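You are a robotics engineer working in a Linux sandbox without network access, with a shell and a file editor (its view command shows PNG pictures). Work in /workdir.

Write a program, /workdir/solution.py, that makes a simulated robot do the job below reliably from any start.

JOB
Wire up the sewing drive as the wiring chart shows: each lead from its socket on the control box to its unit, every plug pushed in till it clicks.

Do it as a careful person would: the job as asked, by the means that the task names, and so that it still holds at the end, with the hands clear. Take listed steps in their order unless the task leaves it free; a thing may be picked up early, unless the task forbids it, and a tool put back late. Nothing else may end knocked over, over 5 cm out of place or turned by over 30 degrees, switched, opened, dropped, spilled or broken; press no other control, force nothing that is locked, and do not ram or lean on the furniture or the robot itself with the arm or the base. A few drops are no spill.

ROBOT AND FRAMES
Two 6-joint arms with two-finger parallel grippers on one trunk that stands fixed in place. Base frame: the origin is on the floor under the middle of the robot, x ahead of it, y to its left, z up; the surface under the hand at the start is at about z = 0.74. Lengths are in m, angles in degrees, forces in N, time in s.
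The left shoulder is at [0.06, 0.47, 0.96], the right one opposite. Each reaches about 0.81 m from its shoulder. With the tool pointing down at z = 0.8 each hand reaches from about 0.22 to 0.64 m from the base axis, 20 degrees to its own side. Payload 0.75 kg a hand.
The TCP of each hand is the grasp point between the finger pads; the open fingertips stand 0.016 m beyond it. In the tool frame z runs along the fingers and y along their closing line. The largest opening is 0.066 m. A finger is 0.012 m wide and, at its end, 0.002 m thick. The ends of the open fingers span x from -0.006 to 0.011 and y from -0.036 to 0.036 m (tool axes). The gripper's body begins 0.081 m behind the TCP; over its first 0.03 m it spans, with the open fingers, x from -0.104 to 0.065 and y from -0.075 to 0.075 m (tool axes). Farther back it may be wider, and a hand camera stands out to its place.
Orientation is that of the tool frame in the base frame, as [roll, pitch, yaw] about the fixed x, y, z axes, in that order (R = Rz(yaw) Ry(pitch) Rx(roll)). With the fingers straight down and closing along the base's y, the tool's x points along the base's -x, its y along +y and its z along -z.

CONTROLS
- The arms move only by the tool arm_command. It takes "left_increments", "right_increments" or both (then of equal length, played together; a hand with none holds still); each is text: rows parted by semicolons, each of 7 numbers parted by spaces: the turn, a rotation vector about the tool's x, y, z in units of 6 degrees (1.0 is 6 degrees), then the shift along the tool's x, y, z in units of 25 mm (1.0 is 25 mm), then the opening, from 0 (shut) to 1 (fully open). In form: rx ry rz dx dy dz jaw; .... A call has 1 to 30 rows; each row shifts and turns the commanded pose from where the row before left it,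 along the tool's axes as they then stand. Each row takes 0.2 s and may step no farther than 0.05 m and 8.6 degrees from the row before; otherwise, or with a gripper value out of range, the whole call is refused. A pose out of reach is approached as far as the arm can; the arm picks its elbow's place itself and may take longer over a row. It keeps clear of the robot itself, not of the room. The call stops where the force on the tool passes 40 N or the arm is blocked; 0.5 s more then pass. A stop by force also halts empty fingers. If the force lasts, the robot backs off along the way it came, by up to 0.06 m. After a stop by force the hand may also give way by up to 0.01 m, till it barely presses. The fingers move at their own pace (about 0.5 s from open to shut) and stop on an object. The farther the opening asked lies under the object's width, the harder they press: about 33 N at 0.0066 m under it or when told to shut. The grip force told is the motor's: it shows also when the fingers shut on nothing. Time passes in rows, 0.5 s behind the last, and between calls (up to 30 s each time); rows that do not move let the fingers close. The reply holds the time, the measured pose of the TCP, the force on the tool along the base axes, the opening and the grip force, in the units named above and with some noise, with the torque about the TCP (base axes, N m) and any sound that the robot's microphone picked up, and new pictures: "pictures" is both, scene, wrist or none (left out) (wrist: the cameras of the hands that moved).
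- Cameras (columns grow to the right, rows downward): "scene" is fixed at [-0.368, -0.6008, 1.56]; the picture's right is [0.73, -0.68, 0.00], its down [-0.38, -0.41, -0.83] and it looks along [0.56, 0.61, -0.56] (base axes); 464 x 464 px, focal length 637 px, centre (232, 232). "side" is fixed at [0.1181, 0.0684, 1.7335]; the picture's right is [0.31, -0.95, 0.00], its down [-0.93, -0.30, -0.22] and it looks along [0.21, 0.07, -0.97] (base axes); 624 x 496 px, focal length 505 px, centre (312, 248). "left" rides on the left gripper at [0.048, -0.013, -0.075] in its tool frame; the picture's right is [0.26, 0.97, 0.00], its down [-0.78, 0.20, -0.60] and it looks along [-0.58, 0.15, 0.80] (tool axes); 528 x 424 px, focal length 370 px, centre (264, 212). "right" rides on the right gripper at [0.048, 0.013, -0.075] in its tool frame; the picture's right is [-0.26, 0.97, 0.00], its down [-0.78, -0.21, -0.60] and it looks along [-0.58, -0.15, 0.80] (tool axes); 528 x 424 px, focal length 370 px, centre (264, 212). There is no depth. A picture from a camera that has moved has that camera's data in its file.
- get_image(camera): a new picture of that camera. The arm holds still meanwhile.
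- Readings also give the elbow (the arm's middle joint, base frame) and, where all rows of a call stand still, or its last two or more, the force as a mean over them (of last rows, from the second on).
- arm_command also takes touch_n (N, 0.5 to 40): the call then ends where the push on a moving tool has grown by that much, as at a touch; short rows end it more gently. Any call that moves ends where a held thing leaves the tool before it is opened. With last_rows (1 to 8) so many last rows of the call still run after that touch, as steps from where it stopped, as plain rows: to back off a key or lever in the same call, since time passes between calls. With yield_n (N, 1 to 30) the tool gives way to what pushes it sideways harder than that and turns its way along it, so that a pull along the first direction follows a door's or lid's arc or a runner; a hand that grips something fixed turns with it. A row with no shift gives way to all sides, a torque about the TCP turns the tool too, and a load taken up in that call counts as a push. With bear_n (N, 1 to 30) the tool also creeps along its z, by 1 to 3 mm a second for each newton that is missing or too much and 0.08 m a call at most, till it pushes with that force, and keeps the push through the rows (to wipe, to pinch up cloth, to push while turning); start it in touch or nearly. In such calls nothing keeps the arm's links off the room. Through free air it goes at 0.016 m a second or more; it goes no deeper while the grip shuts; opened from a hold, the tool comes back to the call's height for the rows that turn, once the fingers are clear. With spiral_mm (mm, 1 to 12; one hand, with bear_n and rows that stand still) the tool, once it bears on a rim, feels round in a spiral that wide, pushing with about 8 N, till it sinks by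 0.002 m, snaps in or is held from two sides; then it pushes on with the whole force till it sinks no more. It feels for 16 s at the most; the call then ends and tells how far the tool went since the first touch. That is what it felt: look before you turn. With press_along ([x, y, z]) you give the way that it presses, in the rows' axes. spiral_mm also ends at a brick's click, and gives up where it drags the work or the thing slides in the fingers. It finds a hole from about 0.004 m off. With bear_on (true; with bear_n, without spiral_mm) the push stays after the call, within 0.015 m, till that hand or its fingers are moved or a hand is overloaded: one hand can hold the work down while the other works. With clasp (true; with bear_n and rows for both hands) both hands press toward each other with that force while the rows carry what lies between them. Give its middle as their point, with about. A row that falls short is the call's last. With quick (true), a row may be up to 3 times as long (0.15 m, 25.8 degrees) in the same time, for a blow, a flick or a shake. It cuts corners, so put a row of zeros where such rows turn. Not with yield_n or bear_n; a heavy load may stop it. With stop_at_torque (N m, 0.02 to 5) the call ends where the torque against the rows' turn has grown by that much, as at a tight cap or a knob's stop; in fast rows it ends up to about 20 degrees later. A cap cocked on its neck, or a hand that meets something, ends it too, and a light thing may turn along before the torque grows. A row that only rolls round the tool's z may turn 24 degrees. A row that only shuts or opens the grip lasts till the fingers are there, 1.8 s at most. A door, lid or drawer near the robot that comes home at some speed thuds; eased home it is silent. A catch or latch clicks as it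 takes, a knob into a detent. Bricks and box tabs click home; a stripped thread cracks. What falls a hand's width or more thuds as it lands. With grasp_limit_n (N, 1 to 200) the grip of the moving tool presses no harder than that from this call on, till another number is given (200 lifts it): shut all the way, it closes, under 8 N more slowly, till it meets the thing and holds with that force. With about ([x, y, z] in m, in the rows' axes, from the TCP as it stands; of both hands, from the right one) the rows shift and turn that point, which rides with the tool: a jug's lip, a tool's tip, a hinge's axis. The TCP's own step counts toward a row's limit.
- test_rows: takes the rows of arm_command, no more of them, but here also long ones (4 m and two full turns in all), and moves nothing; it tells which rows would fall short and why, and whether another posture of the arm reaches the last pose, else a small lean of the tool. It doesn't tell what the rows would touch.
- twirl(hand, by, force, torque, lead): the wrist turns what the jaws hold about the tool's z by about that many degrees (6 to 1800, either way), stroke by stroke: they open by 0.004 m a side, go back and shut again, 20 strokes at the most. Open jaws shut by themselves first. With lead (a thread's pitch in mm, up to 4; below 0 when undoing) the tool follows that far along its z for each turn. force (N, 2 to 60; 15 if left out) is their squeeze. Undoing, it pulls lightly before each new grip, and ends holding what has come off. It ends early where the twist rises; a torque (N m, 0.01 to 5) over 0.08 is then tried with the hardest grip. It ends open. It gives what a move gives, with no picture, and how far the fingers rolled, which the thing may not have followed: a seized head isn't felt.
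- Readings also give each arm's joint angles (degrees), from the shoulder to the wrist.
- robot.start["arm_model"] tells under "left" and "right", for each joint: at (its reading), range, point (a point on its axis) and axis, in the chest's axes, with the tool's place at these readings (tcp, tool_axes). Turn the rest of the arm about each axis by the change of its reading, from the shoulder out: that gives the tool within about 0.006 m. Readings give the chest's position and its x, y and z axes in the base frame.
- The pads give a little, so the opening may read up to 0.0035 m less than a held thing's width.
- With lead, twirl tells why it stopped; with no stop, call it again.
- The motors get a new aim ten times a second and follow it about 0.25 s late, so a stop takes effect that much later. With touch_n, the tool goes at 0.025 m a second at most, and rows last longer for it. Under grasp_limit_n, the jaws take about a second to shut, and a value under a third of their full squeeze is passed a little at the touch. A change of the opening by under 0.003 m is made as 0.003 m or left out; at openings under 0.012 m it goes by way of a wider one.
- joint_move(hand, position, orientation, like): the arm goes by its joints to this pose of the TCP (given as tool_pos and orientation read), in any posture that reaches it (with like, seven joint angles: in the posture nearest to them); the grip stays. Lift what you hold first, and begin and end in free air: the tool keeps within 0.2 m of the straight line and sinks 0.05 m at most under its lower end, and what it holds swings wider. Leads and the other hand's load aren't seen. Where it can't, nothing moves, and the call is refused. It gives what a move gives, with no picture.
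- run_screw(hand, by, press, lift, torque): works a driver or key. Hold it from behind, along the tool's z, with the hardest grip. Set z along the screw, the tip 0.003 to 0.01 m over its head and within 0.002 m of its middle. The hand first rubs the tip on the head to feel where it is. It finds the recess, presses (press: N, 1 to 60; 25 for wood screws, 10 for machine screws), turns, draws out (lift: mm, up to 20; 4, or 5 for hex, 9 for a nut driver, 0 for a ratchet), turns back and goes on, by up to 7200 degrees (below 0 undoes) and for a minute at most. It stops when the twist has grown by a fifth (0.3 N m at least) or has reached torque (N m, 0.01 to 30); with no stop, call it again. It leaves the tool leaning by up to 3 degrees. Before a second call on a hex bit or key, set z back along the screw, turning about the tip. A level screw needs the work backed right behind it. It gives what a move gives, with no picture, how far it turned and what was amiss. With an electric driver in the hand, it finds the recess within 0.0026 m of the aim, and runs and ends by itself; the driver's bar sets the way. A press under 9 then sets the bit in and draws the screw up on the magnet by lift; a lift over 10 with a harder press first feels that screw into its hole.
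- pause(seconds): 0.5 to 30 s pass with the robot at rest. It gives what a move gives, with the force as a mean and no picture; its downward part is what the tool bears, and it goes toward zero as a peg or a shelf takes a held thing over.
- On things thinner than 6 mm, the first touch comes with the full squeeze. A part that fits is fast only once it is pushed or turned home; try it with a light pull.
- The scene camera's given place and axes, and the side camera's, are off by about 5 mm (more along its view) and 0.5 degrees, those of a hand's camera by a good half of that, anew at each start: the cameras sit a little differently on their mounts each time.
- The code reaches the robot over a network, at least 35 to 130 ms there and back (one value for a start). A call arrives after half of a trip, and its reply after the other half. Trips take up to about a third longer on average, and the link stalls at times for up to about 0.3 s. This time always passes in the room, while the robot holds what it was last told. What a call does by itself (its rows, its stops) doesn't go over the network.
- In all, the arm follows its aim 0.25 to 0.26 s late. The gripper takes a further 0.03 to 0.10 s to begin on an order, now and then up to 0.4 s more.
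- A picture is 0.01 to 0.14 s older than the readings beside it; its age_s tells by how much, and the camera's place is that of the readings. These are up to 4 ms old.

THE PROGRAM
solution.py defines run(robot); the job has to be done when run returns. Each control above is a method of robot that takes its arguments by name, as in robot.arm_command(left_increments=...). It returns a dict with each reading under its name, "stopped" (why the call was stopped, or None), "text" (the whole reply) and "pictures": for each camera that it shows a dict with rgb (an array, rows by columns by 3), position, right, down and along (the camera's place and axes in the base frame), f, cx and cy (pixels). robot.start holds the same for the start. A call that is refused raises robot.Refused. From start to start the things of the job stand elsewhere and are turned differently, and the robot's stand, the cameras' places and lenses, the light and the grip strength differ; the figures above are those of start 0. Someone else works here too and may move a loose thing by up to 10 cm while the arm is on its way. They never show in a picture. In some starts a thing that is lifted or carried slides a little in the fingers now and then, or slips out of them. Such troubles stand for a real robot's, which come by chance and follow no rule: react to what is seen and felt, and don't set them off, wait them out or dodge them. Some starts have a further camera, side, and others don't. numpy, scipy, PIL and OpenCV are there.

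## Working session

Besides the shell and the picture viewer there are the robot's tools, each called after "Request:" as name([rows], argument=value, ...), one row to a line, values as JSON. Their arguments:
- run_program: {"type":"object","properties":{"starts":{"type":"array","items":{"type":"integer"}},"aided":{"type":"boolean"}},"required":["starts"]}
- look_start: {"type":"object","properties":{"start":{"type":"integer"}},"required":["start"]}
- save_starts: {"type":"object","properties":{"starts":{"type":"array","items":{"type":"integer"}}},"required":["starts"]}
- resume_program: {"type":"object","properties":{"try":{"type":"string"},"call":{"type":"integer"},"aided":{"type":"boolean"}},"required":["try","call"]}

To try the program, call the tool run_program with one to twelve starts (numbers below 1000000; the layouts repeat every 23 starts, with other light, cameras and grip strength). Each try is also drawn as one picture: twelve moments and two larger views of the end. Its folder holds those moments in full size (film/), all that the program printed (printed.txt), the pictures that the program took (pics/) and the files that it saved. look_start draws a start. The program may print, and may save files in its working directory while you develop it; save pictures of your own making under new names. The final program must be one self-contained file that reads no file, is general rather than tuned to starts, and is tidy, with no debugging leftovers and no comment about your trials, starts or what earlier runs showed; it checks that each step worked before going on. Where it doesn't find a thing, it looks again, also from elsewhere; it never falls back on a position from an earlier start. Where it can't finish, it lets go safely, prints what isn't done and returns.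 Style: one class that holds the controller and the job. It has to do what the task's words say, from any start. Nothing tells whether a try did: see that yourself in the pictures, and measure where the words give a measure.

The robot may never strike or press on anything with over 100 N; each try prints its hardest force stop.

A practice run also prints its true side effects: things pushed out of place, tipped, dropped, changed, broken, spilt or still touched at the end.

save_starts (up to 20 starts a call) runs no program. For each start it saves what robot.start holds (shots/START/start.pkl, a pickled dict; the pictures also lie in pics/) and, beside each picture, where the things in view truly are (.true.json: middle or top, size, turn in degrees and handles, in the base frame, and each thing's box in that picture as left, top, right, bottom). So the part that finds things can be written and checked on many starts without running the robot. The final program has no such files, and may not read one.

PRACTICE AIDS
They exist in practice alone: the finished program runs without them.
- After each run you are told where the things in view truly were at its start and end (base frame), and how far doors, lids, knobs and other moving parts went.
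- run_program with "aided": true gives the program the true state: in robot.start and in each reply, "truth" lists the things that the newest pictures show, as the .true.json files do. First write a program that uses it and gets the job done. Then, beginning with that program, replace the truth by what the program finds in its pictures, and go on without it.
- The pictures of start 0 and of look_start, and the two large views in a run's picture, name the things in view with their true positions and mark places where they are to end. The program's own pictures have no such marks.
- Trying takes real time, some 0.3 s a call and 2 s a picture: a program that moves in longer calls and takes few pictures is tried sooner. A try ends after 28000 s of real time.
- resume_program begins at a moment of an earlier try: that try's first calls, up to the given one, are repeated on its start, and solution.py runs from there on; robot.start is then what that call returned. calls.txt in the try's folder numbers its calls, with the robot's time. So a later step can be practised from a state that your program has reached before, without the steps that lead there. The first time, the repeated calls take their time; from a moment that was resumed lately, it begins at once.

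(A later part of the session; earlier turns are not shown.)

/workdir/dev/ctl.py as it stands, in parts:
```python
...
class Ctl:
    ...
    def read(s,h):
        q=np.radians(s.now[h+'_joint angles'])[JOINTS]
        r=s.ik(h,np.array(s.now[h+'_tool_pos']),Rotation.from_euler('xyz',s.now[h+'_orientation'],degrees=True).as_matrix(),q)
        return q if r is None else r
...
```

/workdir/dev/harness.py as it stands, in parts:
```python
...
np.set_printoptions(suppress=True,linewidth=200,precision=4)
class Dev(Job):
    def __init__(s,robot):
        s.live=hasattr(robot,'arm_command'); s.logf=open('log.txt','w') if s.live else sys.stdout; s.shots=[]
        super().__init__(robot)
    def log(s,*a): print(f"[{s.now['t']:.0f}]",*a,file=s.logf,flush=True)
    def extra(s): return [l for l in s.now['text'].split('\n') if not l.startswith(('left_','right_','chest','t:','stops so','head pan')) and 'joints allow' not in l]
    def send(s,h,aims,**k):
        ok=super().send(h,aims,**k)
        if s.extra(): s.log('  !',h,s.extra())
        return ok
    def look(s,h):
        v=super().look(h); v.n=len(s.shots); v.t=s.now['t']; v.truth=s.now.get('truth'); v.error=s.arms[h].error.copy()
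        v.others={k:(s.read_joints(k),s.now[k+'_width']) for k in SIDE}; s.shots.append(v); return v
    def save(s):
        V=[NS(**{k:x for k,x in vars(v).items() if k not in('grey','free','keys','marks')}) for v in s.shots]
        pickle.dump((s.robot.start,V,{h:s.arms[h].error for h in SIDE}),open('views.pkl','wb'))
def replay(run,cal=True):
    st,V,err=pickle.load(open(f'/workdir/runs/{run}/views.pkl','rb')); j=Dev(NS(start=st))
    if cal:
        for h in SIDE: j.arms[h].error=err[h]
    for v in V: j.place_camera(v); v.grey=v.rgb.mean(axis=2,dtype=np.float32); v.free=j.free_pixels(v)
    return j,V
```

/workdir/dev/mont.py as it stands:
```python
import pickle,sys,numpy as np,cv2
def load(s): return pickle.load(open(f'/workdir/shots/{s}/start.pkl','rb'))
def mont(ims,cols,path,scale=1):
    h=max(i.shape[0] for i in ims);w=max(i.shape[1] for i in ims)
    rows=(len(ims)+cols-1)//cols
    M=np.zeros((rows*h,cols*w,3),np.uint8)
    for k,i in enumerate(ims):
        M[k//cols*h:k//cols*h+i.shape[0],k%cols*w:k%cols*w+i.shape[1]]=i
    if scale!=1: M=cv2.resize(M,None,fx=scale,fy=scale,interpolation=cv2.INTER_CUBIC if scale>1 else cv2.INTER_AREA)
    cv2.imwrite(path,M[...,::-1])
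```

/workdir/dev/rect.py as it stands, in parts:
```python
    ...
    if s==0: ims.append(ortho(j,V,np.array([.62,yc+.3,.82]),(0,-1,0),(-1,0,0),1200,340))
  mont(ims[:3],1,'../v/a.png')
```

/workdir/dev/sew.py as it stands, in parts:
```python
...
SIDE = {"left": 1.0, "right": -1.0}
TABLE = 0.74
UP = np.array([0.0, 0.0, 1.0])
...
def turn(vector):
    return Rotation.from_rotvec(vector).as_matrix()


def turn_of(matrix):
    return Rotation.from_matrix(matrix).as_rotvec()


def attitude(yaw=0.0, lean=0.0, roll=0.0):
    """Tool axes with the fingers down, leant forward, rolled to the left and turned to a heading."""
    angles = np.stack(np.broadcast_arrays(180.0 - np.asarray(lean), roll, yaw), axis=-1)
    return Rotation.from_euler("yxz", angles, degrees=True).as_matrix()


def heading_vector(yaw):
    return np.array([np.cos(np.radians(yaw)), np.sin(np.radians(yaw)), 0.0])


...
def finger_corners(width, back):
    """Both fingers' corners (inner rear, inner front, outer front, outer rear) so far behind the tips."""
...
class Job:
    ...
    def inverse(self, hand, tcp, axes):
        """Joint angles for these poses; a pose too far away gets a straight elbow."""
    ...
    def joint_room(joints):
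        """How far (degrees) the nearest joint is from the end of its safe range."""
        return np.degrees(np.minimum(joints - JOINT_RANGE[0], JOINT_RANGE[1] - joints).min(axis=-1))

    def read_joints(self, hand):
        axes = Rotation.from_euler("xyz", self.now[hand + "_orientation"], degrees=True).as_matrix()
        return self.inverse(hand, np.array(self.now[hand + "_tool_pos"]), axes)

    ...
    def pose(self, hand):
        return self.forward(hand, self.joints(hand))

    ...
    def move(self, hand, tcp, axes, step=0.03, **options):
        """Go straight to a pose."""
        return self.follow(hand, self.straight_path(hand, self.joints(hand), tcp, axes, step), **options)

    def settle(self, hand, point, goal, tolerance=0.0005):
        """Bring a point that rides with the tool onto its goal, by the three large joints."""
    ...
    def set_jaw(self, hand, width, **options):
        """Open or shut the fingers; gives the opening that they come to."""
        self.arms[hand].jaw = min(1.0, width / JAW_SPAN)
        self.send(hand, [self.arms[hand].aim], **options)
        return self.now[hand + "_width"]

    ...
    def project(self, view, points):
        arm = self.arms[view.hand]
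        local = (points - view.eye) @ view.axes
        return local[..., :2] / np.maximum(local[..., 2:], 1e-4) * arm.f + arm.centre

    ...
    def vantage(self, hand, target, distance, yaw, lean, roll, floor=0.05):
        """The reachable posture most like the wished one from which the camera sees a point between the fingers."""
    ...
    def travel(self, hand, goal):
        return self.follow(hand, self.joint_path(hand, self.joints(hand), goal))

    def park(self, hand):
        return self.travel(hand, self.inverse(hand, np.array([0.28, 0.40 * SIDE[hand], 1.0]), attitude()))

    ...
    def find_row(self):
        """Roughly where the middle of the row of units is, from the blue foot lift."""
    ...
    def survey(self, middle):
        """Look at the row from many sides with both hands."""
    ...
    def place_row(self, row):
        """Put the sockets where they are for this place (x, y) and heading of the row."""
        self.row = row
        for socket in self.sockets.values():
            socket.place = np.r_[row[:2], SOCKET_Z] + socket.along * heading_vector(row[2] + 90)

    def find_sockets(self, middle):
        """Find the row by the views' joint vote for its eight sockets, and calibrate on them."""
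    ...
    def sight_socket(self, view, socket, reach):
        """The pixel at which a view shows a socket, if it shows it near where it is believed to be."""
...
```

```bash
cd /workdir && python3 - <<'E'
h=open('dev/harness.py').read()
h=h.replace("class Dev(Job):","""class Count:
    def __init__(s,r): s.r=r; s.n=0; s.start=r.start; s.Refused=r.Refused
    def __getattr__(s,k):
        f=getattr(s.r,k)
        def g(**a): s.n+=1; return f(**a)
        return g
class Dev(Job):
    def checkpoint(s,name):
        d={k:v for k,v in vars(s).items() if k not in('robot','logf','shots','survey_views','matches','sightings')}
        pickle.dump((s.start0,d),open(name+'.pkl','wb')); s.log('checkpoint',name,'call',s.robot.n)
    @staticmethod
    def restore(robot,run,name):
        st,d=pickle.load(open(f'/workdir/runs/{run}/{name}.pkl','rb')); s=Dev.__new__(Dev); vars(s).update(d)
        s.robot=Count(robot); s.logf=open('log.txt','w'); s.shots=[]; s.survey_views=[]; return s""")
h=h.replace("        super().__init__(robot)","        s.start0=robot.start; super().__init__(Count(robot) if s.live else robot)")
h=h.replace("(s.robot.start,V,","(s.start0,V,")
open('dev/harness.py','w').write(h)
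E
cat > solution.py <<'E'
import sys,os
sys.path.insert(0,'/workdir/dev')
from harness import *
def run(robot):
    j=Dev(robot)
    try:
        for h in SIDE: j.park(h)
        m=j.find_row(); j.log('row',m); j.park('right')
        j.log(j.survey(m),j.find_sockets(m),j.row)
        for h in SIDE: j.log(h,np.degrees(j.arms[h].error[:9]).round(2),j.arms[h].error[9:]*1e3)
        for h,sd in SIDE.items():
            for y in (0.12,0.3):
                j.travel(h,j.vantage(h,np.array([.40,y*sd,TABLE]),.33,0,-15,0)); j.look(h)
            j.park(h)
        j.checkpoint('cal')
    finally: j.save()
E
python3 -c "
import json;d=json.load(open('shots/0/pics/000_side.true.json')) if __import__('os').path.exists('shots/0/pics/000_side.true.json') else None;print(d)" | cut -c1-2500; ls shots/0 shots/0/pics
```

```text
{'time_s': 0.0, 'things': [{'name': 'red lead', 'centre': [0.286, 0.145, 0.743], 'corners': [[0.352, 0.217, 0.747], [0.23, 0.172, 0.742], [0.252, 0.097, 0.742], [0.381, 0.121, 0.747]], 'top_z': 0.747, 'box': [274, 232, 331, 306]}, {'name': 'red plug', 'centre': [0.375, 0.224, 0.747], 'size': [0.015, 0.015, 0.052], 'yaw': -73.0, 'tilt': 90, 'foot_top_z': [0.74, 0.755], 'box': [275, 207, 283, 232]}, {'name': 'red plug', 'centre': [0.404, 0.128, 0.747], 'size': [0.015, 0.015, 0.052], 'yaw': -73.0, 'tilt': 90, 'foot_top_z': [0.74, 0.755], 'box': [324, 208, 332, 233]}, {'name': 'yellow lead', 'centre': [0.297, 0.316, 0.743], 'corners': [[0.358, 0.393, 0.747], [0.244, 0.342, 0.742], [0.259, 0.263, 0.742], [0.394, 0.3, 0.747]], 'top_z': 0.747, 'box': [196, 201, 250, 275]}, {'name': 'yellow plug', 'centre': [0.38, 0.402, 0.747], 'size': [0.015, 0.015, 0.052], 'yaw': -69.0, 'tilt': 90, 'foot_top_z': [0.74, 0.755], 'box': [194, 180, 202, 204]}, {'name': 'yellow plug', 'centre':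 [0.416, 0.309, 0.747], 'size': [0.015, 0.015, 0.052], 'yaw': -69.0, 'tilt': 90, 'foot_top_z': [0.74, 0.755], 'box': [243, 178, 250, 201]}, {'name': 'green lead', 'centre': [0.281, -0.197, 0.743], 'corners': [[0.324, -0.108, 0.747], [0.224, -0.183, 0.742], [0.255, -0.256, 0.742], [0.379, -0.192, 0.747]], 'top_z': 0.747, 'box': [429, 280, 497, 363]}, {'name': 'green plug', 'centre': [0.344, -0.095, 0.747], 'size': [0.015, 0.015, 0.052], 'yaw': -57.0, 'tilt': 90, 'foot_top_z': [0.74, 0.755], 'box': [420, 269, 432, 294]}, {'name': 'green plug', 'centre': [0.399, -0.179, 0.747], 'size': [0.015, 0.015, 0.052], 'yaw': -57.0, 'tilt': 90, 'foot_top_z': [0.74, 0.755], 'box': [469, 266, 480, 281]}, {'name': 'purple lead', 'centre': [0.341, -0.034, 0.743], 'corners': [[0.384, 0.049, 0.747], [0.281, -0.014, 0.742], [0.31, -0.088, 0.742], [0.444, -0.031, 0.747]], 'top_z': 0.747, 'box': [362, 236, 421, 308]}, {'name': 'purple plug', 'centre': [0.403, 0.063, 0.747], 'size': [0.015, 0.015, 0.052], 'yaw': -53.0, 'tilt': 90, 'foot_top_z': [0.74, 0.755], 'box': [352, 219, 364, 243]}, {'name': 'purple plug', 'centre': [0.463, -0.016, 0.747], 'size': [0.015, 0.015, 0.052], 'yaw': -53.0, 'tilt': 90, 'foot_top_z': [0.74, 0.755], 'box': [398, 204, 409, 226]}, {'name': 'wiring chart', 'centre': [0.674, 0.103, 0.873], 'size': [0.42, 0.183, 0.265], 'yaw': -88.0, 'tilt': 0, 'foot_top_z': [0.74, 1.005], 'box': [271, 0, 528, 174]}, {'name': 'keeper nut', 'centre': [0.404, 0.477, 0.749], 'size': [0.024, 0.023, 0.018], 'yaw'
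shots/0:
pics
start.pkl

shots/0/pics:
000_left.json
000_left.png
000_left.true.json
000_right.json
000_right.png
000_right.true.json
000_scene.json
000_scene.png
000_scene.true.json
000_side.json
000_side.png
000_side.true.json
```

Request:
run_program(starts=[0,5], aided=true)

```text
start 0: the program ran to its end; ended at 87 s after 57 calls; force stops 0; side effects: none; picture: runs/009_start0/film.png
truly, at the start (base frame, m): red lead middle [0.286, 0.145, 0.743]; red plug middle [0.375, 0.224, 0.747], turned -73.0 degrees; red plug middle [0.404, 0.128, 0.747], turned -73.0 degrees; yellow lead middle [0.297, 0.316, 0.743]; yellow plug middle [0.38, 0.402, 0.747], turned -69.0 degrees; yellow plug middle [0.416, 0.309, 0.747], turned -69.0 degrees; green lead middle [0.281, -0.197, 0.743]; green plug middle [0.344, -0.095, 0.747], turned -57.0 degrees; green plug middle [0.399, -0.179, 0.747], turned -57.0 degrees; purple lead middle [0.341, -0.034, 0.743]; purple plug middle [0.403, 0.063, 0.747], turned -53.0 degrees; purple plug middle [0.463, -0.016, 0.747], turned -53.0 degrees; wiring chart middle [0.674, 0.103, 0.873], turned -88.0 degrees; keeper nut middle [0.404, 0.477, 0.749], turned -90.0 degrees; guide roller middle [0.254, 0.487, 0.747], turned -90.0 degrees; keeper plate middle [0.325, 0.513, 0.744], turned -90.0 degrees
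truly, at the end (base frame, m): red lead middle [0.286, 0.145, 0.743]; red plug middle [0.375, 0.224, 0.747], turned -73.0 degrees; red plug middle [0.404, 0.128, 0.747], turned -73.0 degrees; yellow lead middle [0.297, 0.316, 0.743]; yellow plug middle [0.38, 0.402, 0.747], turned -69.0 degrees; yellow plug middle [0.416, 0.309, 0.747], turned -69.0 degrees; green lead middle [0.281, -0.197, 0.743]; green plug middle [0.344, -0.095, 0.747], turned -57.0 degrees; green plug middle [0.399, -0.179, 0.747], turned -57.0 degrees; purple lead middle [0.341, -0.034, 0.743]; purple plug middle [0.403, 0.063, 0.747], turned -53.0 degrees; purple plug middle [0.463, -0.016, 0.747], turned -53.0 degrees; guide roller middle [0.254, 0.487, 0.747], turned -90.0 degrees; keeper plate middle [0.325, 0.513, 0.744], turned -90.0 degrees; keeper nut middle [0.404, 0.477, 0.749], turned -90.0 degrees; guide roller middle [0.254, 0.545, 0.747], turned -90.0 degrees

start 5: the program ran to its end; ended at 88 s after 57 calls; force stops 0; side effects: none; picture: runs/009_start5/film.png
truly, at the start (base frame, m): red lead middle [0.338, -0.029, 0.743]; red plug middle [0.437, 0.036, 0.747], turned -81.0 degrees; red plug middle [0.452, -0.062, 0.747], turned -81.0 degrees; yellow lead middle [0.34, 0.192, 0.743]; yellow plug middle [0.453, 0.231, 0.747], turned -96.0 degrees; yellow plug middle [0.443, 0.131, 0.747], turned -96.0 degrees; green lead middle [0.249, -0.194, 0.743]; green plug middle [0.369, -0.19, 0.747], turned -113.0 degrees; green plug middle [0.33, -0.282, 0.747], turned -113.0 degrees; purple lead middle [0.266, -0.065, 0.744]; purple plug middle [0.376, -0.018, 0.747], turned -90.0 degrees; purple plug middle [0.373, -0.116, 0.747], turned -91.0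 degrees; wiring chart middle [0.673, -0.106, 0.873], turned -91.0 degrees; guide roller middle [0.254, 0.387, 0.747], turned -90.0 degrees; keeper nut middle [0.404, 0.377, 0.749], turned -90.0 degrees
truly, at the end (base frame, m): red lead middle [0.338, -0.029, 0.743]; red plug middle [0.437, 0.036, 0.747], turned -81.0 degrees; red plug middle [0.452, -0.062, 0.747], turned -81.0 degrees; yellow lead middle [0.34, 0.192, 0.743]; yellow plug middle [0.453, 0.231, 0.747], turned -96.0 degrees; yellow plug middle [0.443, 0.131, 0.747], turned -96.0 degrees; green lead middle [0.249, -0.194, 0.743]; green plug middle [0.369, -0.19, 0.747], turned -113.0 degrees; green plug middle [0.33, -0.282, 0.747], turned -113.0 degrees; purple lead middle [0.266, -0.065, 0.744]; purple plug middle [0.376, -0.018, 0.747], turned -90.0 degrees; purple plug middle [0.373, -0.116, 0.747], turned -91.0 degrees; guide roller middle [0.254, 0.387, 0.747], turned -90.0 degrees; guide roller middle [0.254, 0.445, 0.747], turned -90.0 degrees; black lock pin middle [0.365, 0.503, 0.771], turned -90.0 degrees; keeper plate middle [0.325, 0.413, 0.744], turned -90.0 degrees
```

```bash
cd /workdir && cat runs/009_start0/log.txt runs/009_start5/log.txt; tail -3 runs/009_start0/calls.txt; cd dev; cat > t.py <<'E'
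from harness import *
from mont import *
j,V=replay('009_start0')
ims=[]
for v in V[-4:]:
    im=v.rgb.copy()
    for t in v.truth['things'] if isinstance(v.truth,dict) else v.truth or []:
        if t['name'].endswith('plug'):
            c=np.array(t['centre']);d=heading_vector(t['yaw']+90)
            for k in(-.026,0,.026): cv2.circle(im,tuple(int(x) for x in j.project(v,c+k*d)),1,(0,255,255),-1)
    ims.append(im)
print(V[-1].truth and str(V[-1].truth)[:300])
mont(ims,2,'../v/a.png',1.3)
E
python3 t.py
```

```text
[8] row [0.4898 0.0912 0.785 ]
[60] True True [0.5006 0.1048 0.6501]
[60] left [-1.14 -0.02  0.19  4.65  0.2  -2.12 -0.32 -0.05 -0.58] [0.2415 1.2052 2.9697]
[60] right [ 0.53 -0.01 -0.01  0.02 -1.92  0.72  0.13 -0.18 -0.16] [-2.003   3.3962  7.6652]
[87] checkpoint cal call 57
[8] row [0.4902 0.0015 0.785 ]
[62] True True [ 0.4913 -0.001  -0.2999]
[62] left [-2.47  0.48 -0.23  5.63  0.52  0.84  0.02  0.22 -0.1 ] [ 1.2644 -3.6664  2.8142]
[62] right [ 0.31  0.22 -0.06 -0.66  1.9  -2.27 -0.12 -0.34 -0.03] [-0.7689 -0.3193  2.4052]
[88] checkpoint cal call 57
55 85.2 s arm_command
56 85.2 s get_image
57 87.0 s arm_command
[{'name': 'red lead', 'centre': [0.286, 0.145, 0.743], 'corners': [[0.352, 0.217, 0.747], [0.23, 0.172, 0.742], [0.252, 0.097, 0.742], [0.381, 0.121, 0.747]], 'top_z': 0.747}, {'name': 'red plug', 'centre': [0.375, 0.224, 0.747], 'size': [0.015, 0.015, 0.052], 'yaw': -73.0, 'tilt': 90, 'foot_top_z':
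```

View /workdir/v/a.png

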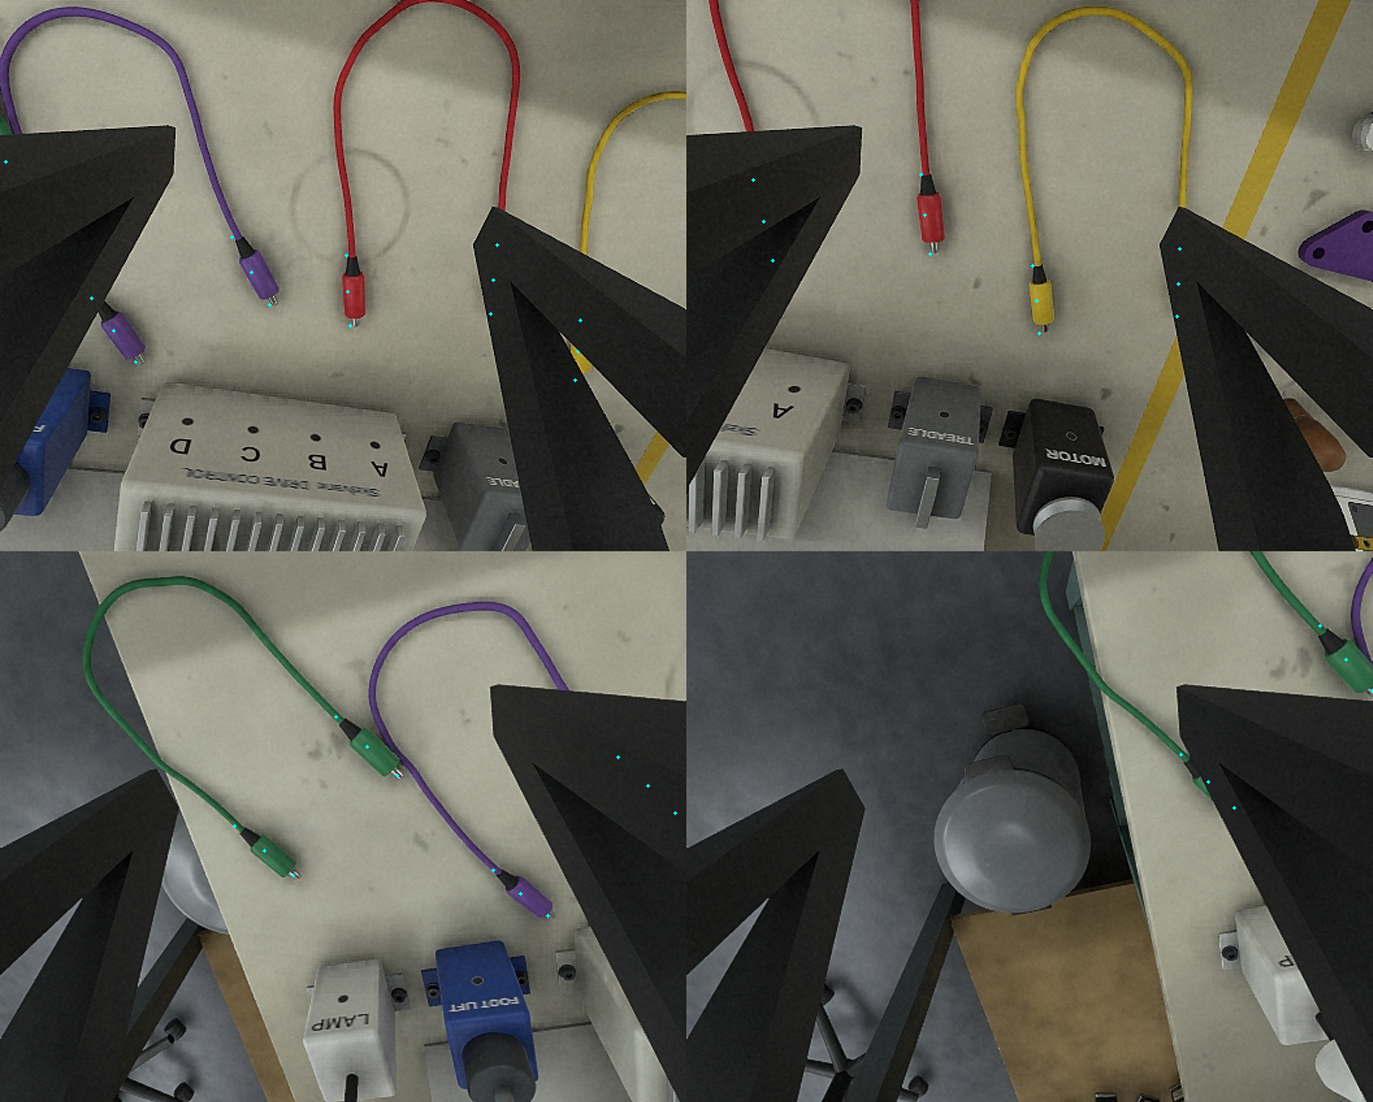

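```bash
cd /workdir && cat > solution.py <<'E'
import sys,os
sys.path.insert(0,'/workdir/dev')
from harness import *
def rd(j,h,tag):
    t,a=j.pose(h); n=j.now
    j.log(tag,t.round(4),'F',n[h+'_contact_force'],'w',n[h+'_width'],n[h+'_finger_force'])
def tr(j,col):
    j.log([(t['centre'],t['yaw'],t['tilt']) for t in j.now.get('truth',[]) if t['name']==col+' plug'])
def run(robot):
    j=Dev.restore(robot,'009_start0','cal'); h='right'
    try:
        c=np.array([.399,-.179,.7475]); yaw=33; lean=22
        A=attitude(yaw,lean,0)
        g=np.array([0.0048,0,0.0125]) 
        low=(finger_corners(.015,0).reshape(-1,3)@A.T)[:,2].min()
        tcp=c-A@g; j.log('tipz',tcp[2]+low-TABLE)
        j.travel(h,j.inverse(h,tcp+[0,0,.07],A)); j.set_jaw(h,.034); j.look(h)
        j.move(h,tcp+[0,0,.015],A); j.settle(h,g,c+[0,0,.015]); rd(j,h,'above'); j.look(h)
        j.move(h,tcp,A,step=.005); rd(j,h,'down'); j.settle(h,g,c); rd(j,h,'down'); j.look(h)
        j.set_jaw(h,0); rd(j,h,'shut'); j.send(h,[j.arms[h].aim]*2); rd(j,h,'shut'); j.look(h); tr(j,'green')
        j.move(h,tcp+[0,0,.05],A,step=.015); rd(j,h,'lift'); j.look(h); tr(j,'green')
        s=j.sockets['FOOT LIFT']; B=attitude(j.row[2],lean,15); d=heading_vector(j.row[2])
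        tip=g+A.T@heading_vector(yaw)*.026
        goal=s.place-d*.02
        j.log(j.joint_room(j.inverse(h,goal-B@tip,B)))
        j.travel(h,j.inverse(h,goal-B@tip-d*.02+[0,0,.02],B)); rd(j,h,'near'); j.look(h); tr(j,'green')
        j.move(h,goal-B@tip,B); j.settle(h,tip,goal); rd(j,h,'front'); j.look(h); tr(j,'green'); j.log('socket',s.place,'tip',j.pose(h)[0]+j.pose(h)[1]@tip)
        j.tip=tip;j.B=B
        j.checkpoint('front')
        j.move(h,s.place+d*.014-B@tip,B,step=.003,touch_n=12); rd(j,h,'touch'); j.log(j.now['text']); j.look(h); tr(j,'green'); j.log('socket',s.place,'tip',j.pose(h)[0]+j.pose(h)[1]@tip)
    finally: j.save()
E
cat > dev/show.py <<'E'
from harness import *; from mont import *
j,V=replay(sys.argv[1]); idx=eval(sys.argv[2]) if len(sys.argv)>2 else range(len(V))
cols=int(sys.argv[3]) if len(sys.argv)>3 else 3
ims=[]
for i in idx:
    im=V[i].rgb.copy(); cv2.putText(im,f'{i} t{V[i].t:.0f}',(5,20),0,.6,(255,255,0),2); ims.append(im)
mont(ims,cols,'/workdir/v/a.png',float(sys.argv[4]) if len(sys.argv)>4 else 1)
E
```

```text
(no output)
```

Request:
resume_program(try="009_start0", call=57, aided=true)

```text
start 0: the program ran to its end; ended at 111 s after 30 calls; force stops 0; side effects: sd green b is still touched; picture: runs/010_start0/film.png
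truly, at the start (base frame, m): red lead middle [0.286, 0.145, 0.743]; red plug middle [0.375, 0.224, 0.747], turned -73.0 degrees; red plug middle [0.404, 0.128, 0.747], turned -73.0 degrees; yellow lead middle [0.297, 0.316, 0.743]; yellow plug middle [0.38, 0.402, 0.747], turned -69.0 degrees; yellow plug middle [0.416, 0.309, 0.747], turned -69.0 degrees; green lead middle [0.281, -0.197, 0.743]; green plug middle [0.344, -0.095, 0.747], turned -57.0 degrees; green plug middle [0.399, -0.179, 0.747], turned -57.0 degrees; purple lead middle [0.341, -0.034, 0.743]; purple plug middle [0.403, 0.063, 0.747], turned -53.0 degrees; purple plug middle [0.463, -0.016, 0.747], turned -53.0 degrees; wiring chart middle [0.674, 0.103, 0.873], turned -88.0 degrees; keeper nut middle [0.404, 0.477, 0.749], turned -90.0 degrees; guide roller middle [0.254, 0.487, 0.747], turned -90.0 degrees; keeper plate middle [0.325, 0.513, 0.744], turned -90.0 degrees
truly, at the end (base frame, m): red lead middle [0.286, 0.145, 0.743]; red plug middle [0.375, 0.224, 0.747], turned -73.0 degrees; red plug middle [0.404, 0.128, 0.747], turned -73.0 degrees; yellow lead middle [0.297, 0.316, 0.743]; yellow plug middle [0.38, 0.402, 0.747], turned -69.0 degrees; yellow plug middle [0.416, 0.309, 0.747], turned -69.0 degrees; green lead middle [0.348, -0.142, 0.75]; green plug middle [0.344, -0.095, 0.748], turned -57.0 degrees; green plug middle [0.473, -0.061, 0.775], turned -90.0 degrees; purple lead middle [0.341, -0.034, 0.743]; purple plug middle [0.403, 0.063, 0.747], turned -53.0 degrees; purple plug middle [0.463, -0.016, 0.747], turned -53.0 degrees; wiring chart middle [0.674, 0.103, 0.873], turned -88.0 degrees; guide roller middle [0.254, 0.487, 0.747], turned -90.0 degrees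; keeper plate middle [0.325, 0.513, 0.744], turned -90.0 degrees; keeper nut middle [0.404, 0.477, 0.749], turned -90.0 degrees
```

```bash
cd /workdir && cat runs/010_start0/log.txt; cd dev; python3 show.py 010_start0 "range(8)" 3 0.9
```

```text
[87] tipz 0.002456744860619864
[95] above [ 0.3986 -0.1789  0.7759] F [-0.5, -0.1, 2.2] w 0.034 0.0
[96] down [ 0.3988 -0.1798  0.76  ] F [-4.5, -3.6, 2.7] w 0.034 0.2
[100] down [ 0.3987 -0.1795  0.761 ] F [-1.2, -1.3, -4.9] w 0.034 0.1
[101] shut [ 0.3996 -0.1775  0.7619] F [2.5, 2.7, -0.1] w 0.0135 32.8
[102] shut [ 0.3996 -0.1774  0.7621] F [2.3, 2.0, 0.1] w 0.0135 33.2
[102] [([0.344, -0.095, 0.747], -57.0, 90), ([0.4, -0.178, 0.749], -58.0, 91)]
[103] lift [ 0.398  -0.1819  0.8107] F [-0.3, -0.5, -4.5] w 0.0133 32.7
[103] [([0.344, -0.095, 0.748], -57.0, 90), ([0.398, -0.183, 0.797], -58.0, 90)]
[103] 13.18743496660384
[105] near [ 0.4347 -0.0599  0.8095] F [-4.9, -7.1, 0.9] w 0.0135 33.0
[105] [([0.344, -0.095, 0.748], -56.0, 90), ([0.437, -0.06, 0.797], -90.0, 90)]
[108] front [ 0.4561 -0.0593  0.7929] F [5.1, 5.4, -4.1] w 0.0135 32.9
[108] [([0.344, -0.095, 0.748], -57.0, 90), ([0.459, -0.06, 0.78], -90.0, 90)]
[108] socket [ 0.5024 -0.0552  0.78  ] tip [ 0.4823 -0.0555  0.7799]
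[108] checkpoint front call 28
[111]   ! right ["stopped in row 9 (right hand): the force on the tool changed by as much as was asked; the commanded pose now lies on the row's line, as far along as the tool got"]
[111] touch [ 0.4711 -0.0607  0.7883] F [3.8, 4.6, 0.0] w 0.0135 33.0
[111] t: 111.0
left_tool_pos: [0.2759, 0.3896, 1.0015]
left_orientation: [-175.1, -0.4, 179.6]
left_contact_force: [2.2, -0.3, 0.2]
left_wrist_torque: [0.03, 0.15, 0.02]
left_width: 0.0661
left_finger_force: 0.1
left_joint angles: [16.3, -24.1, 0.0, 125.2, 4.9, 78.0, 14.8]
left_elbow: [-0.0051, 0.4889, 1.2581]
right_tool_pos: [0.4714, -0.0698, 0.7856]
right_orientation: [166.3, 19.7, 175.6]
right_contact_force: [3.8, 4.6, 0.0]
right_wrist_torque: [-0.1, 0.11, 0.02]
right_width: 0.0135
right_finger_force: 33.0
right_joint angles: [46.3, 43.1, 0.0, 81.4, -11.0, 32.9, 56.3]
right_elbow: [0.232, -0.29, 1.138]
right joints allow a turn about the tool's z of: [120.0, -230.0]
chest position: [-0.0, 0.0, 0.9599]
chest axes: [[1.0, 0.0, 0.0], [0.0, 1.0, 0.0], [0.0, 0.0, 1.0]]
stopped in row 9 (right hand): the force on the tool changed by as much as was asked; the commanded pose now lies on the row's line, as far along as the tool got
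[111] [([0.344, -0.095, 0.748], -57.0, 90), ([0.473, -0.061, 0.775], -90.0, 89)]
[111] socket [ 0.5024 -0.0552  0.78  ] tip [ 0.4971 -0.057   0.7751]
```

View /workdir/v/a.png

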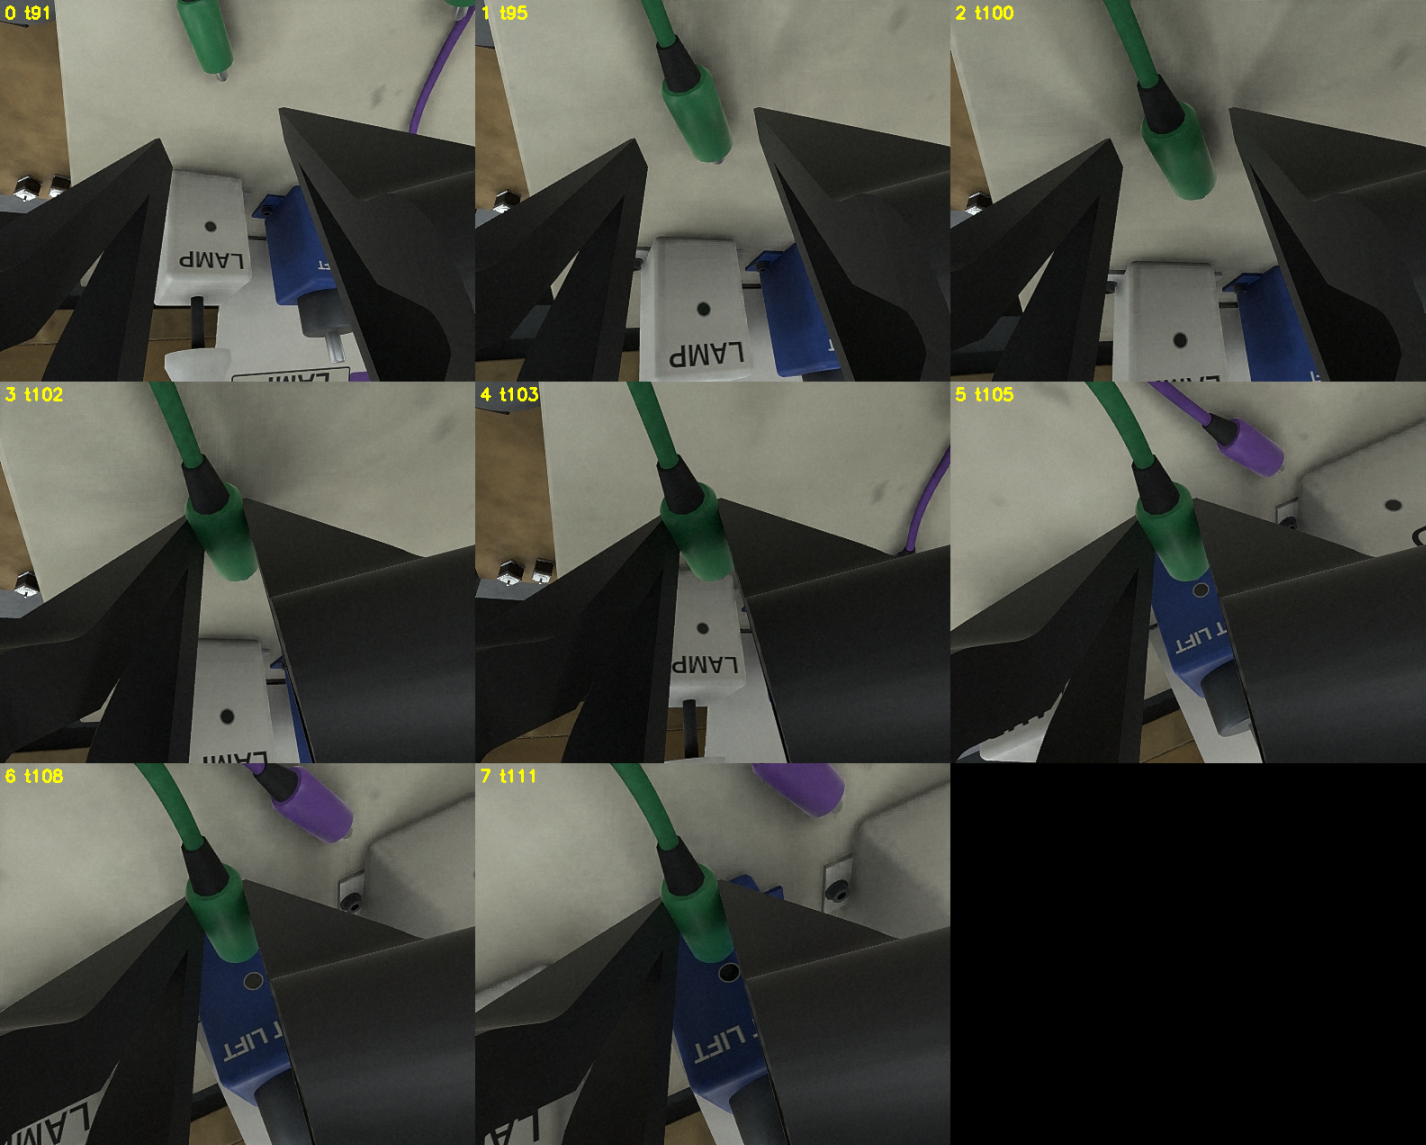

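```bash
cd /workdir/dev; cat > t.py <<'E'
from harness import *
from mont import *
j,V=replay('010_start0'); j.place_row(np.array([0.5006,0.1048,0.6501]))
ims=[]
for i in (2,4,5,6,7):
    v=V[i]; S=3
    im=cv2.resize(v.rgb,None,fx=S,fy=S,interpolation=cv2.INTER_CUBIC)
    def dot(p,c): cv2.circle(im,tuple(int(x*S) for x in j.project(v,p)),2,c,-1)
    for n in('FOOT LIFT','LAMP','D'):
        s=j.sockets[n]; dot(s.place,(255,0,0)); p=j.sight_socket(v,s,.006)
        if p is not None: print(i,n,(p-j.project(v,s.place))/370*np.linalg.norm(s.place-v.eye)*1e3)
    A=attitude(0,22,0);g=np.array([0.0048,0,0.0125]);d=A.T@[1,0,0];u=A.T@UP;w=A.T@[0,1,0]
    for k,r in((-.012,.0075),(.016,.0075),(-.026,.003)):
        for a in np.arange(0,6.28,.2): dot(v.tcp+v.tool@(g+k*d+r*(np.cos(a)*u+np.sin(a)*w)),(255,255,0))
    for b in np.linspace(0,.03,10):
        for p in finger_corners(v.width,b).reshape(-1,3): dot(v.tcp+v.tool@p,(0,255,255))
    ims.append(im[50*S:330*S,170*S:350*S])
mont(ims[:],3,'../v/a.png',.8)
E
python3 t.py
```

```text
2 LAMP [-0.2388  1.0134]
4 LAMP [0.2775 0.2924]
5 D [ 0.3276 -0.0873]
```

View /workdir/v/a.png

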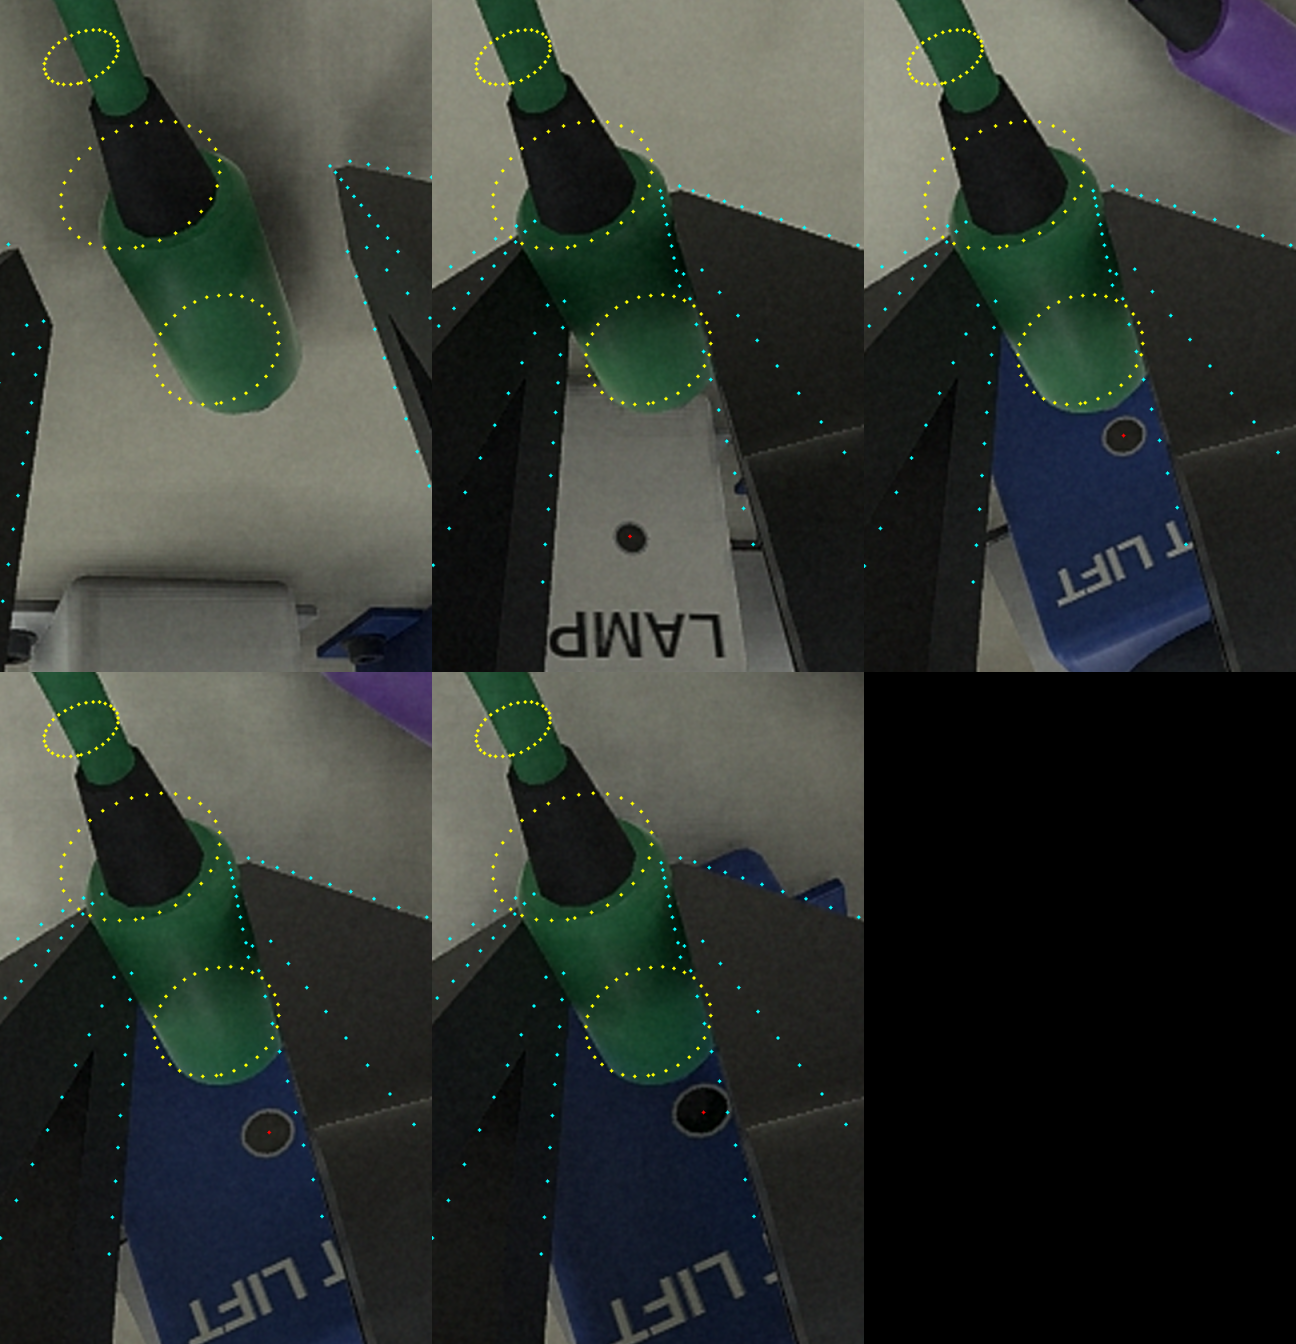

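```bash
cd /workdir && tail -4 runs/010_start0/calls.txt; python3 - <<'E'
h=open('dev/harness.py').read()
h=h.replace("""        if s.extra(): s.log""","""        n=s.now; s.trace.append(NS(h=h,t=n['t'],aim=np.array(aims[-1]),n=len(aims),ok=ok,q=s.read_joints(h),F=np.array(n[h+'_contact_force']),T=np.array(n[h+'_wrist_torque']),k=k))
        if s.extra(): s.log""")
h=h.replace("s.shots=[]; s.survey_views=[]","s.shots=[]; s.trace=[]; s.survey_views=[]").replace("else sys.stdout; s.shots=[]","else sys.stdout; s.shots=[]; s.trace=[]")
h=h.replace("'shots','survey_views'","'shots','trace','survey_views'")
h=h.replace("    def save(s):\n","    def save(s):\n        pickle.dump(s.trace,open('trace.pkl','wb'))\n")
open('dev/harness.py','w').write(h)
E
cat > solution.py <<'E'
import sys,os
sys.path.insert(0,'/workdir/dev')
from harness import *
def run(robot):
    j=Dev.restore(robot,'010_start0','front'); h='right'; arm=j.arms[h]
    s=j.sockets['FOOT LIFT']; B=j.B; tip=j.tip; R=turn(UP*np.radians(j.row[2])); d=R[:,0]
    def rd(tag):
        t,a=j.pose(h); n=j.now; e=(t+a@tip-s.place)@R*1e3
        T=[(t['centre'],t['yaw'],t['tilt']) for t in n.get('truth',[]) if t['name']=='green plug'][-1:]
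        j.log(tag,e.round(1),'F',n[h+'_contact_force'],'aim-q',np.degrees(arm.aim-j.read_joints(h)).round(2),'rot',np.degrees(turn_of(a@B.T)).round(1),n[h+'_width'],T)
        return e*1e-3
    def jq(p): return j.inverse(h,s.place+R@p-B@tip,B)
    try:
        j.move(h,s.place-d*.045-B@tip,B); rd('back')
        j.move(h,s.place-d*.025-B@tip,B,step=.005); e=rd('fw')
        for x in np.r_[-.019,-.014,-.010,np.arange(-.007,.03,.003)]:
            if x<-.003: dq=jq(np.array([x,0,0]))-jq(e)
            else: dq=jq(np.array([.003,0,0]))-jq(np.zeros(3))
            j.send(h,[arm.aim+dq]); e=rd('%.3f'%x)
            if x>0 and round(x*1e3)%2: j.look(h)
        j.look(h)
    finally: j.save()
E
```

```text
84 108.5 s arm_command
85 108.5 s get_image
86 111.0 s arm_command
87 111.1 s get_image
```

```bash
cd /workdir && grep -n "checkpoint" runs/010_start0/log.txt
```

```text
16:[108] checkpoint front call 28
```

Request:
resume_program(try="010_start0", call=85, aided=true)

```text
start 0: the program ran to its end; ended at 123 s after 24 calls; force stops 0; side effects: sd green b is still touched; picture: runs/011_start0/film.png
truly, at the start (base frame, m): red lead middle [0.286, 0.145, 0.743]; red plug middle [0.375, 0.224, 0.747], turned -73.0 degrees; red plug middle [0.404, 0.128, 0.747], turned -73.0 degrees; yellow lead middle [0.297, 0.316, 0.743]; yellow plug middle [0.38, 0.402, 0.747], turned -69.0 degrees; yellow plug middle [0.416, 0.309, 0.747], turned -69.0 degrees; green lead middle [0.281, -0.197, 0.743]; green plug middle [0.344, -0.095, 0.747], turned -57.0 degrees; green plug middle [0.399, -0.179, 0.747], turned -57.0 degrees; purple lead middle [0.341, -0.034, 0.743]; purple plug middle [0.403, 0.063, 0.747], turned -53.0 degrees; purple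 plug middle [0.463, -0.016, 0.747], turned -53.0 degrees; wiring chart middle [0.674, 0.103, 0.873], turned -88.0 degrees; keeper nut middle [0.404, 0.477, 0.749], turned -90.0 degrees; guide roller middle [0.254, 0.487, 0.747], turned -90.0 degrees; keeper plate middle [0.325, 0.513, 0.744], turned -90.0 degrees
truly, at the end (base frame, m): red lead middle [0.286, 0.145, 0.743]; red plug middle [0.375, 0.224, 0.747], turned -73.0 degrees; red plug middle [0.404, 0.128, 0.747], turned -73.0 degrees; yellow lead middle [0.297, 0.316, 0.743]; yellow plug middle [0.38, 0.402, 0.747], turned -69.0 degrees; yellow plug middle [0.416, 0.309, 0.747], turned -69.0 degrees; green lead middle [0.359, -0.138, 0.743]; green plug middle [0.344, -0.095, 0.748], turned -57.0 degrees; green plug middle [0.479, -0.057, 0.768], turned -82.0 degrees; purple lead middle [0.341, -0.034, 0.743]; purple plug middle [0.403, 0.063, 0.747], turned -53.0 degrees; purple plug middle [0.463, -0.016, 0.747], turned -53.0 degrees; wiring chart middle [0.674, 0.103, 0.873], turned -88.0 degrees; guide roller middle [0.254, 0.487, 0.747], turned -90.0 degrees; keeper plate middle [0.325, 0.513, 0.744], turned -90.0 degrees; keeper nut middle [0.404, 0.477, 0.749], turned -90.0 degrees
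```

```bash
cd /workdir && cat runs/011_start0/log.txt
```

```text
[109] back [-46.5  -0.   -3.2] F [5.9, 7.0, -4.9] aim-q [ 0.03 -1.19  0.67 -0.59 -0.33  0.48] rot [-0.3  0.3  0.3] 0.0137 [([0.432, -0.06, 0.777], -90.0, 90)]
[111] fw [-25.7  -2.9  -0.4] F [-6.9, -6.5, 2.1] aim-q [-0.47  0.48 -0.65  0.2  -0.12 -0.42] rot [-0.4  0.1 -0.1] 0.0137 [([0.453, -0.062, 0.779], -90.0, 90)]
[112] -0.019 [-19.4  -0.    0.5] F [-6.9, -6.3, 1.0] aim-q [-0.49  0.59 -0.76  0.24 -0.1  -0.38] rot [-0.4  0.  -0. ] 0.0137 [([0.459, -0.06, 0.78], -90.0, 90)]
[112] -0.014 [-13.7  -0.1   0.2] F [-6.6, -7.7, 2.0] aim-q [-0.49  0.58 -0.68  0.36 -0.18 -0.56] rot [-0.4  0.  -0.1] 0.0137 [([0.465, -0.059, 0.78], -90.0, 90)]
[113] -0.010 [-9.9  0.5 -0.9] F [-7.6, -6.9, 1.2] aim-q [-0.5   0.4  -0.49  0.26 -0.24 -0.51] rot [-0.4  0.1 -0.2] 0.0137 [([0.469, -0.059, 0.779], -90.0, 90)]
[114] -0.007 [-7.7 -0.6  0. ] F [-6.8, -6.3, 1.8] aim-q [-0.52  0.54 -0.78  0.37 -0.1  -0.64] rot [-0.5  0.1 -0.2] 0.0137 [([0.471, -0.06, 0.78], -90.0, 90)]
[115] -0.004 [-4.4 -0.   0.3] F [-7.8, -6.7, 2.0] aim-q [-0.58  0.6  -0.81  0.47 -0.2  -0.68] rot [-0.6  0.1 -0.1] 0.0137 [([0.474, -0.059, 0.78], -90.0, 93)]
[116] -0.001 [-3.5  0.3  0.1] F [-10.4, -7.8, 5.5] aim-q [-0.6   0.73 -0.93 -0.36 -0.4  -0.42] rot [-0.3  0.6 -0.3] 0.0137 [([0.475, -0.059, 0.781], -90.0, 93)]
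[116] 0.002 [-2.4  0.5 -0.3] F [-13.7, -11.8, 4.6] aim-q [-0.69  0.86 -1.22 -0.64 -0.34 -0.15] rot [-0.3  0.8 -0.1] 0.0137 [([0.476, -0.059, 0.78], -90.0, 93)]
[117] 0.005 [-2.1  1.3 -2.2] F [-15.4, -13.6, 6.3] aim-q [-0.94  0.75 -1.29 -0.55 -0.51 -0.25] rot [-0.6  1.   0. ] 0.0137 [([0.476, -0.059, 0.779], -90.0, 97)]
[118] 0.008 [-1.8  1.6 -4.2] F [-16.9, -13.8, 5.8] aim-q [-1.15  0.67 -1.42 -0.55 -0.72 -0.36] rot [-0.9  1.3  0.1] 0.0137 [([0.476, -0.058, 0.777], -88.0, 101)]
[118] 0.011 [-1.4  1.8 -6. ] F [-18.4, -14.0, 6.1] aim-q [-1.35  0.63 -1.6  -0.59 -0.87 -0.51] rot [-1.1  1.6  0.2] 0.0137 [([0.476, -0.058, 0.776], -88.0, 104)]
[119] 0.014 [-0.7  2.8 -8.1] F [-20.1, -15.7, 4.7] aim-q [-1.55  0.44 -1.53 -0.69 -1.08 -0.52] rot [-1.2  1.9  0.3] 0.0137 [([0.477, -0.058, 0.774], -86.0, 108)]
[120] 0.017 [-0.4  3.  -9.1] F [-20.4, -16.1, 4.3] aim-q [-1.75  0.57 -1.98 -0.57 -0.92 -0.67] rot [-1.3  2.   0.5] 0.0137 [([0.477, -0.058, 0.774], -86.0, 110)]
[121] 0.020 [  0.6   3.7 -11.8] F [-21.9, -17.1, 4.4] aim-q [-1.92  0.28 -1.83 -0.63 -1.18 -0.6 ] rot [-1.6  2.3  0.7] 0.0137 [([0.478, -0.057, 0.772], -84.0, 115)]
[122] 0.023 [  1.7   4.2 -13.5] F [-22.8, -17.4, 2.6] aim-q [-2.11  0.12 -1.8  -0.52 -1.36 -0.84] rot [-1.8  2.5  0.7] 0.0137 [([0.478, -0.057, 0.77], -83.0, 118)]
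[122] 0.026 [  2.5   4.4 -15.1] F [-23.3, -15.7, 2.4] aim-q [-2.23  0.09 -1.96 -0.71 -1.43 -0.7 ] rot [-1.9  2.8  0.9] 0.0137 [([0.479, -0.057, 0.769], -82.0, 122)]
[123] 0.029 [  3.1   4.6 -16.2] F [-24.1, -17.1, 2.5] aim-q [-2.43  0.17 -2.3  -0.52 -1.33 -1.  ] rot [-2.   2.9  0.9] 0.0137 [([0.479, -0.057, 0.768], -82.0, 124)]
```

```bash
cd /workdir/dev; cat > crop.py <<'E'
from harness import *; from mont import *
j,V=replay(sys.argv[1]); idx=eval(sys.argv[2]) if len(sys.argv)>2 else range(len(V))
cols=int(sys.argv[3]) if len(sys.argv)>3 else 3
ims=[]
for i in idx:
    im=cv2.resize(V[i].rgb[50:300,180:350],None,fx=2.2,fy=2.2,interpolation=cv2.INTER_CUBIC); im=(255*(im/255)**.7).astype(np.uint8); cv2.putText(im,f'{i} t{V[i].t:.0f}',(5,20),0,.6,(255,255,0),2); ims.append(im)
mont(ims,cols,'/workdir/v/a.png')
E
python3 crop.py 011_start0 "range(4)" 4; ls ../runs/011_start0 ../runs/011_start0/film
```

```text
../runs/011_start0:
calls.txt
film
film.png
log.txt
pics
printed.txt
solution.py
trace.pkl
views.pkl

../runs/011_start0/film:
00_85s.png
01_91s.png
02_91s.png
03_96s.png
04_102s.png
05_102s.png
06_108s.png
07_108s.png
08_114s.png
09_120s.png
10_120s.png
11_123s.png
```

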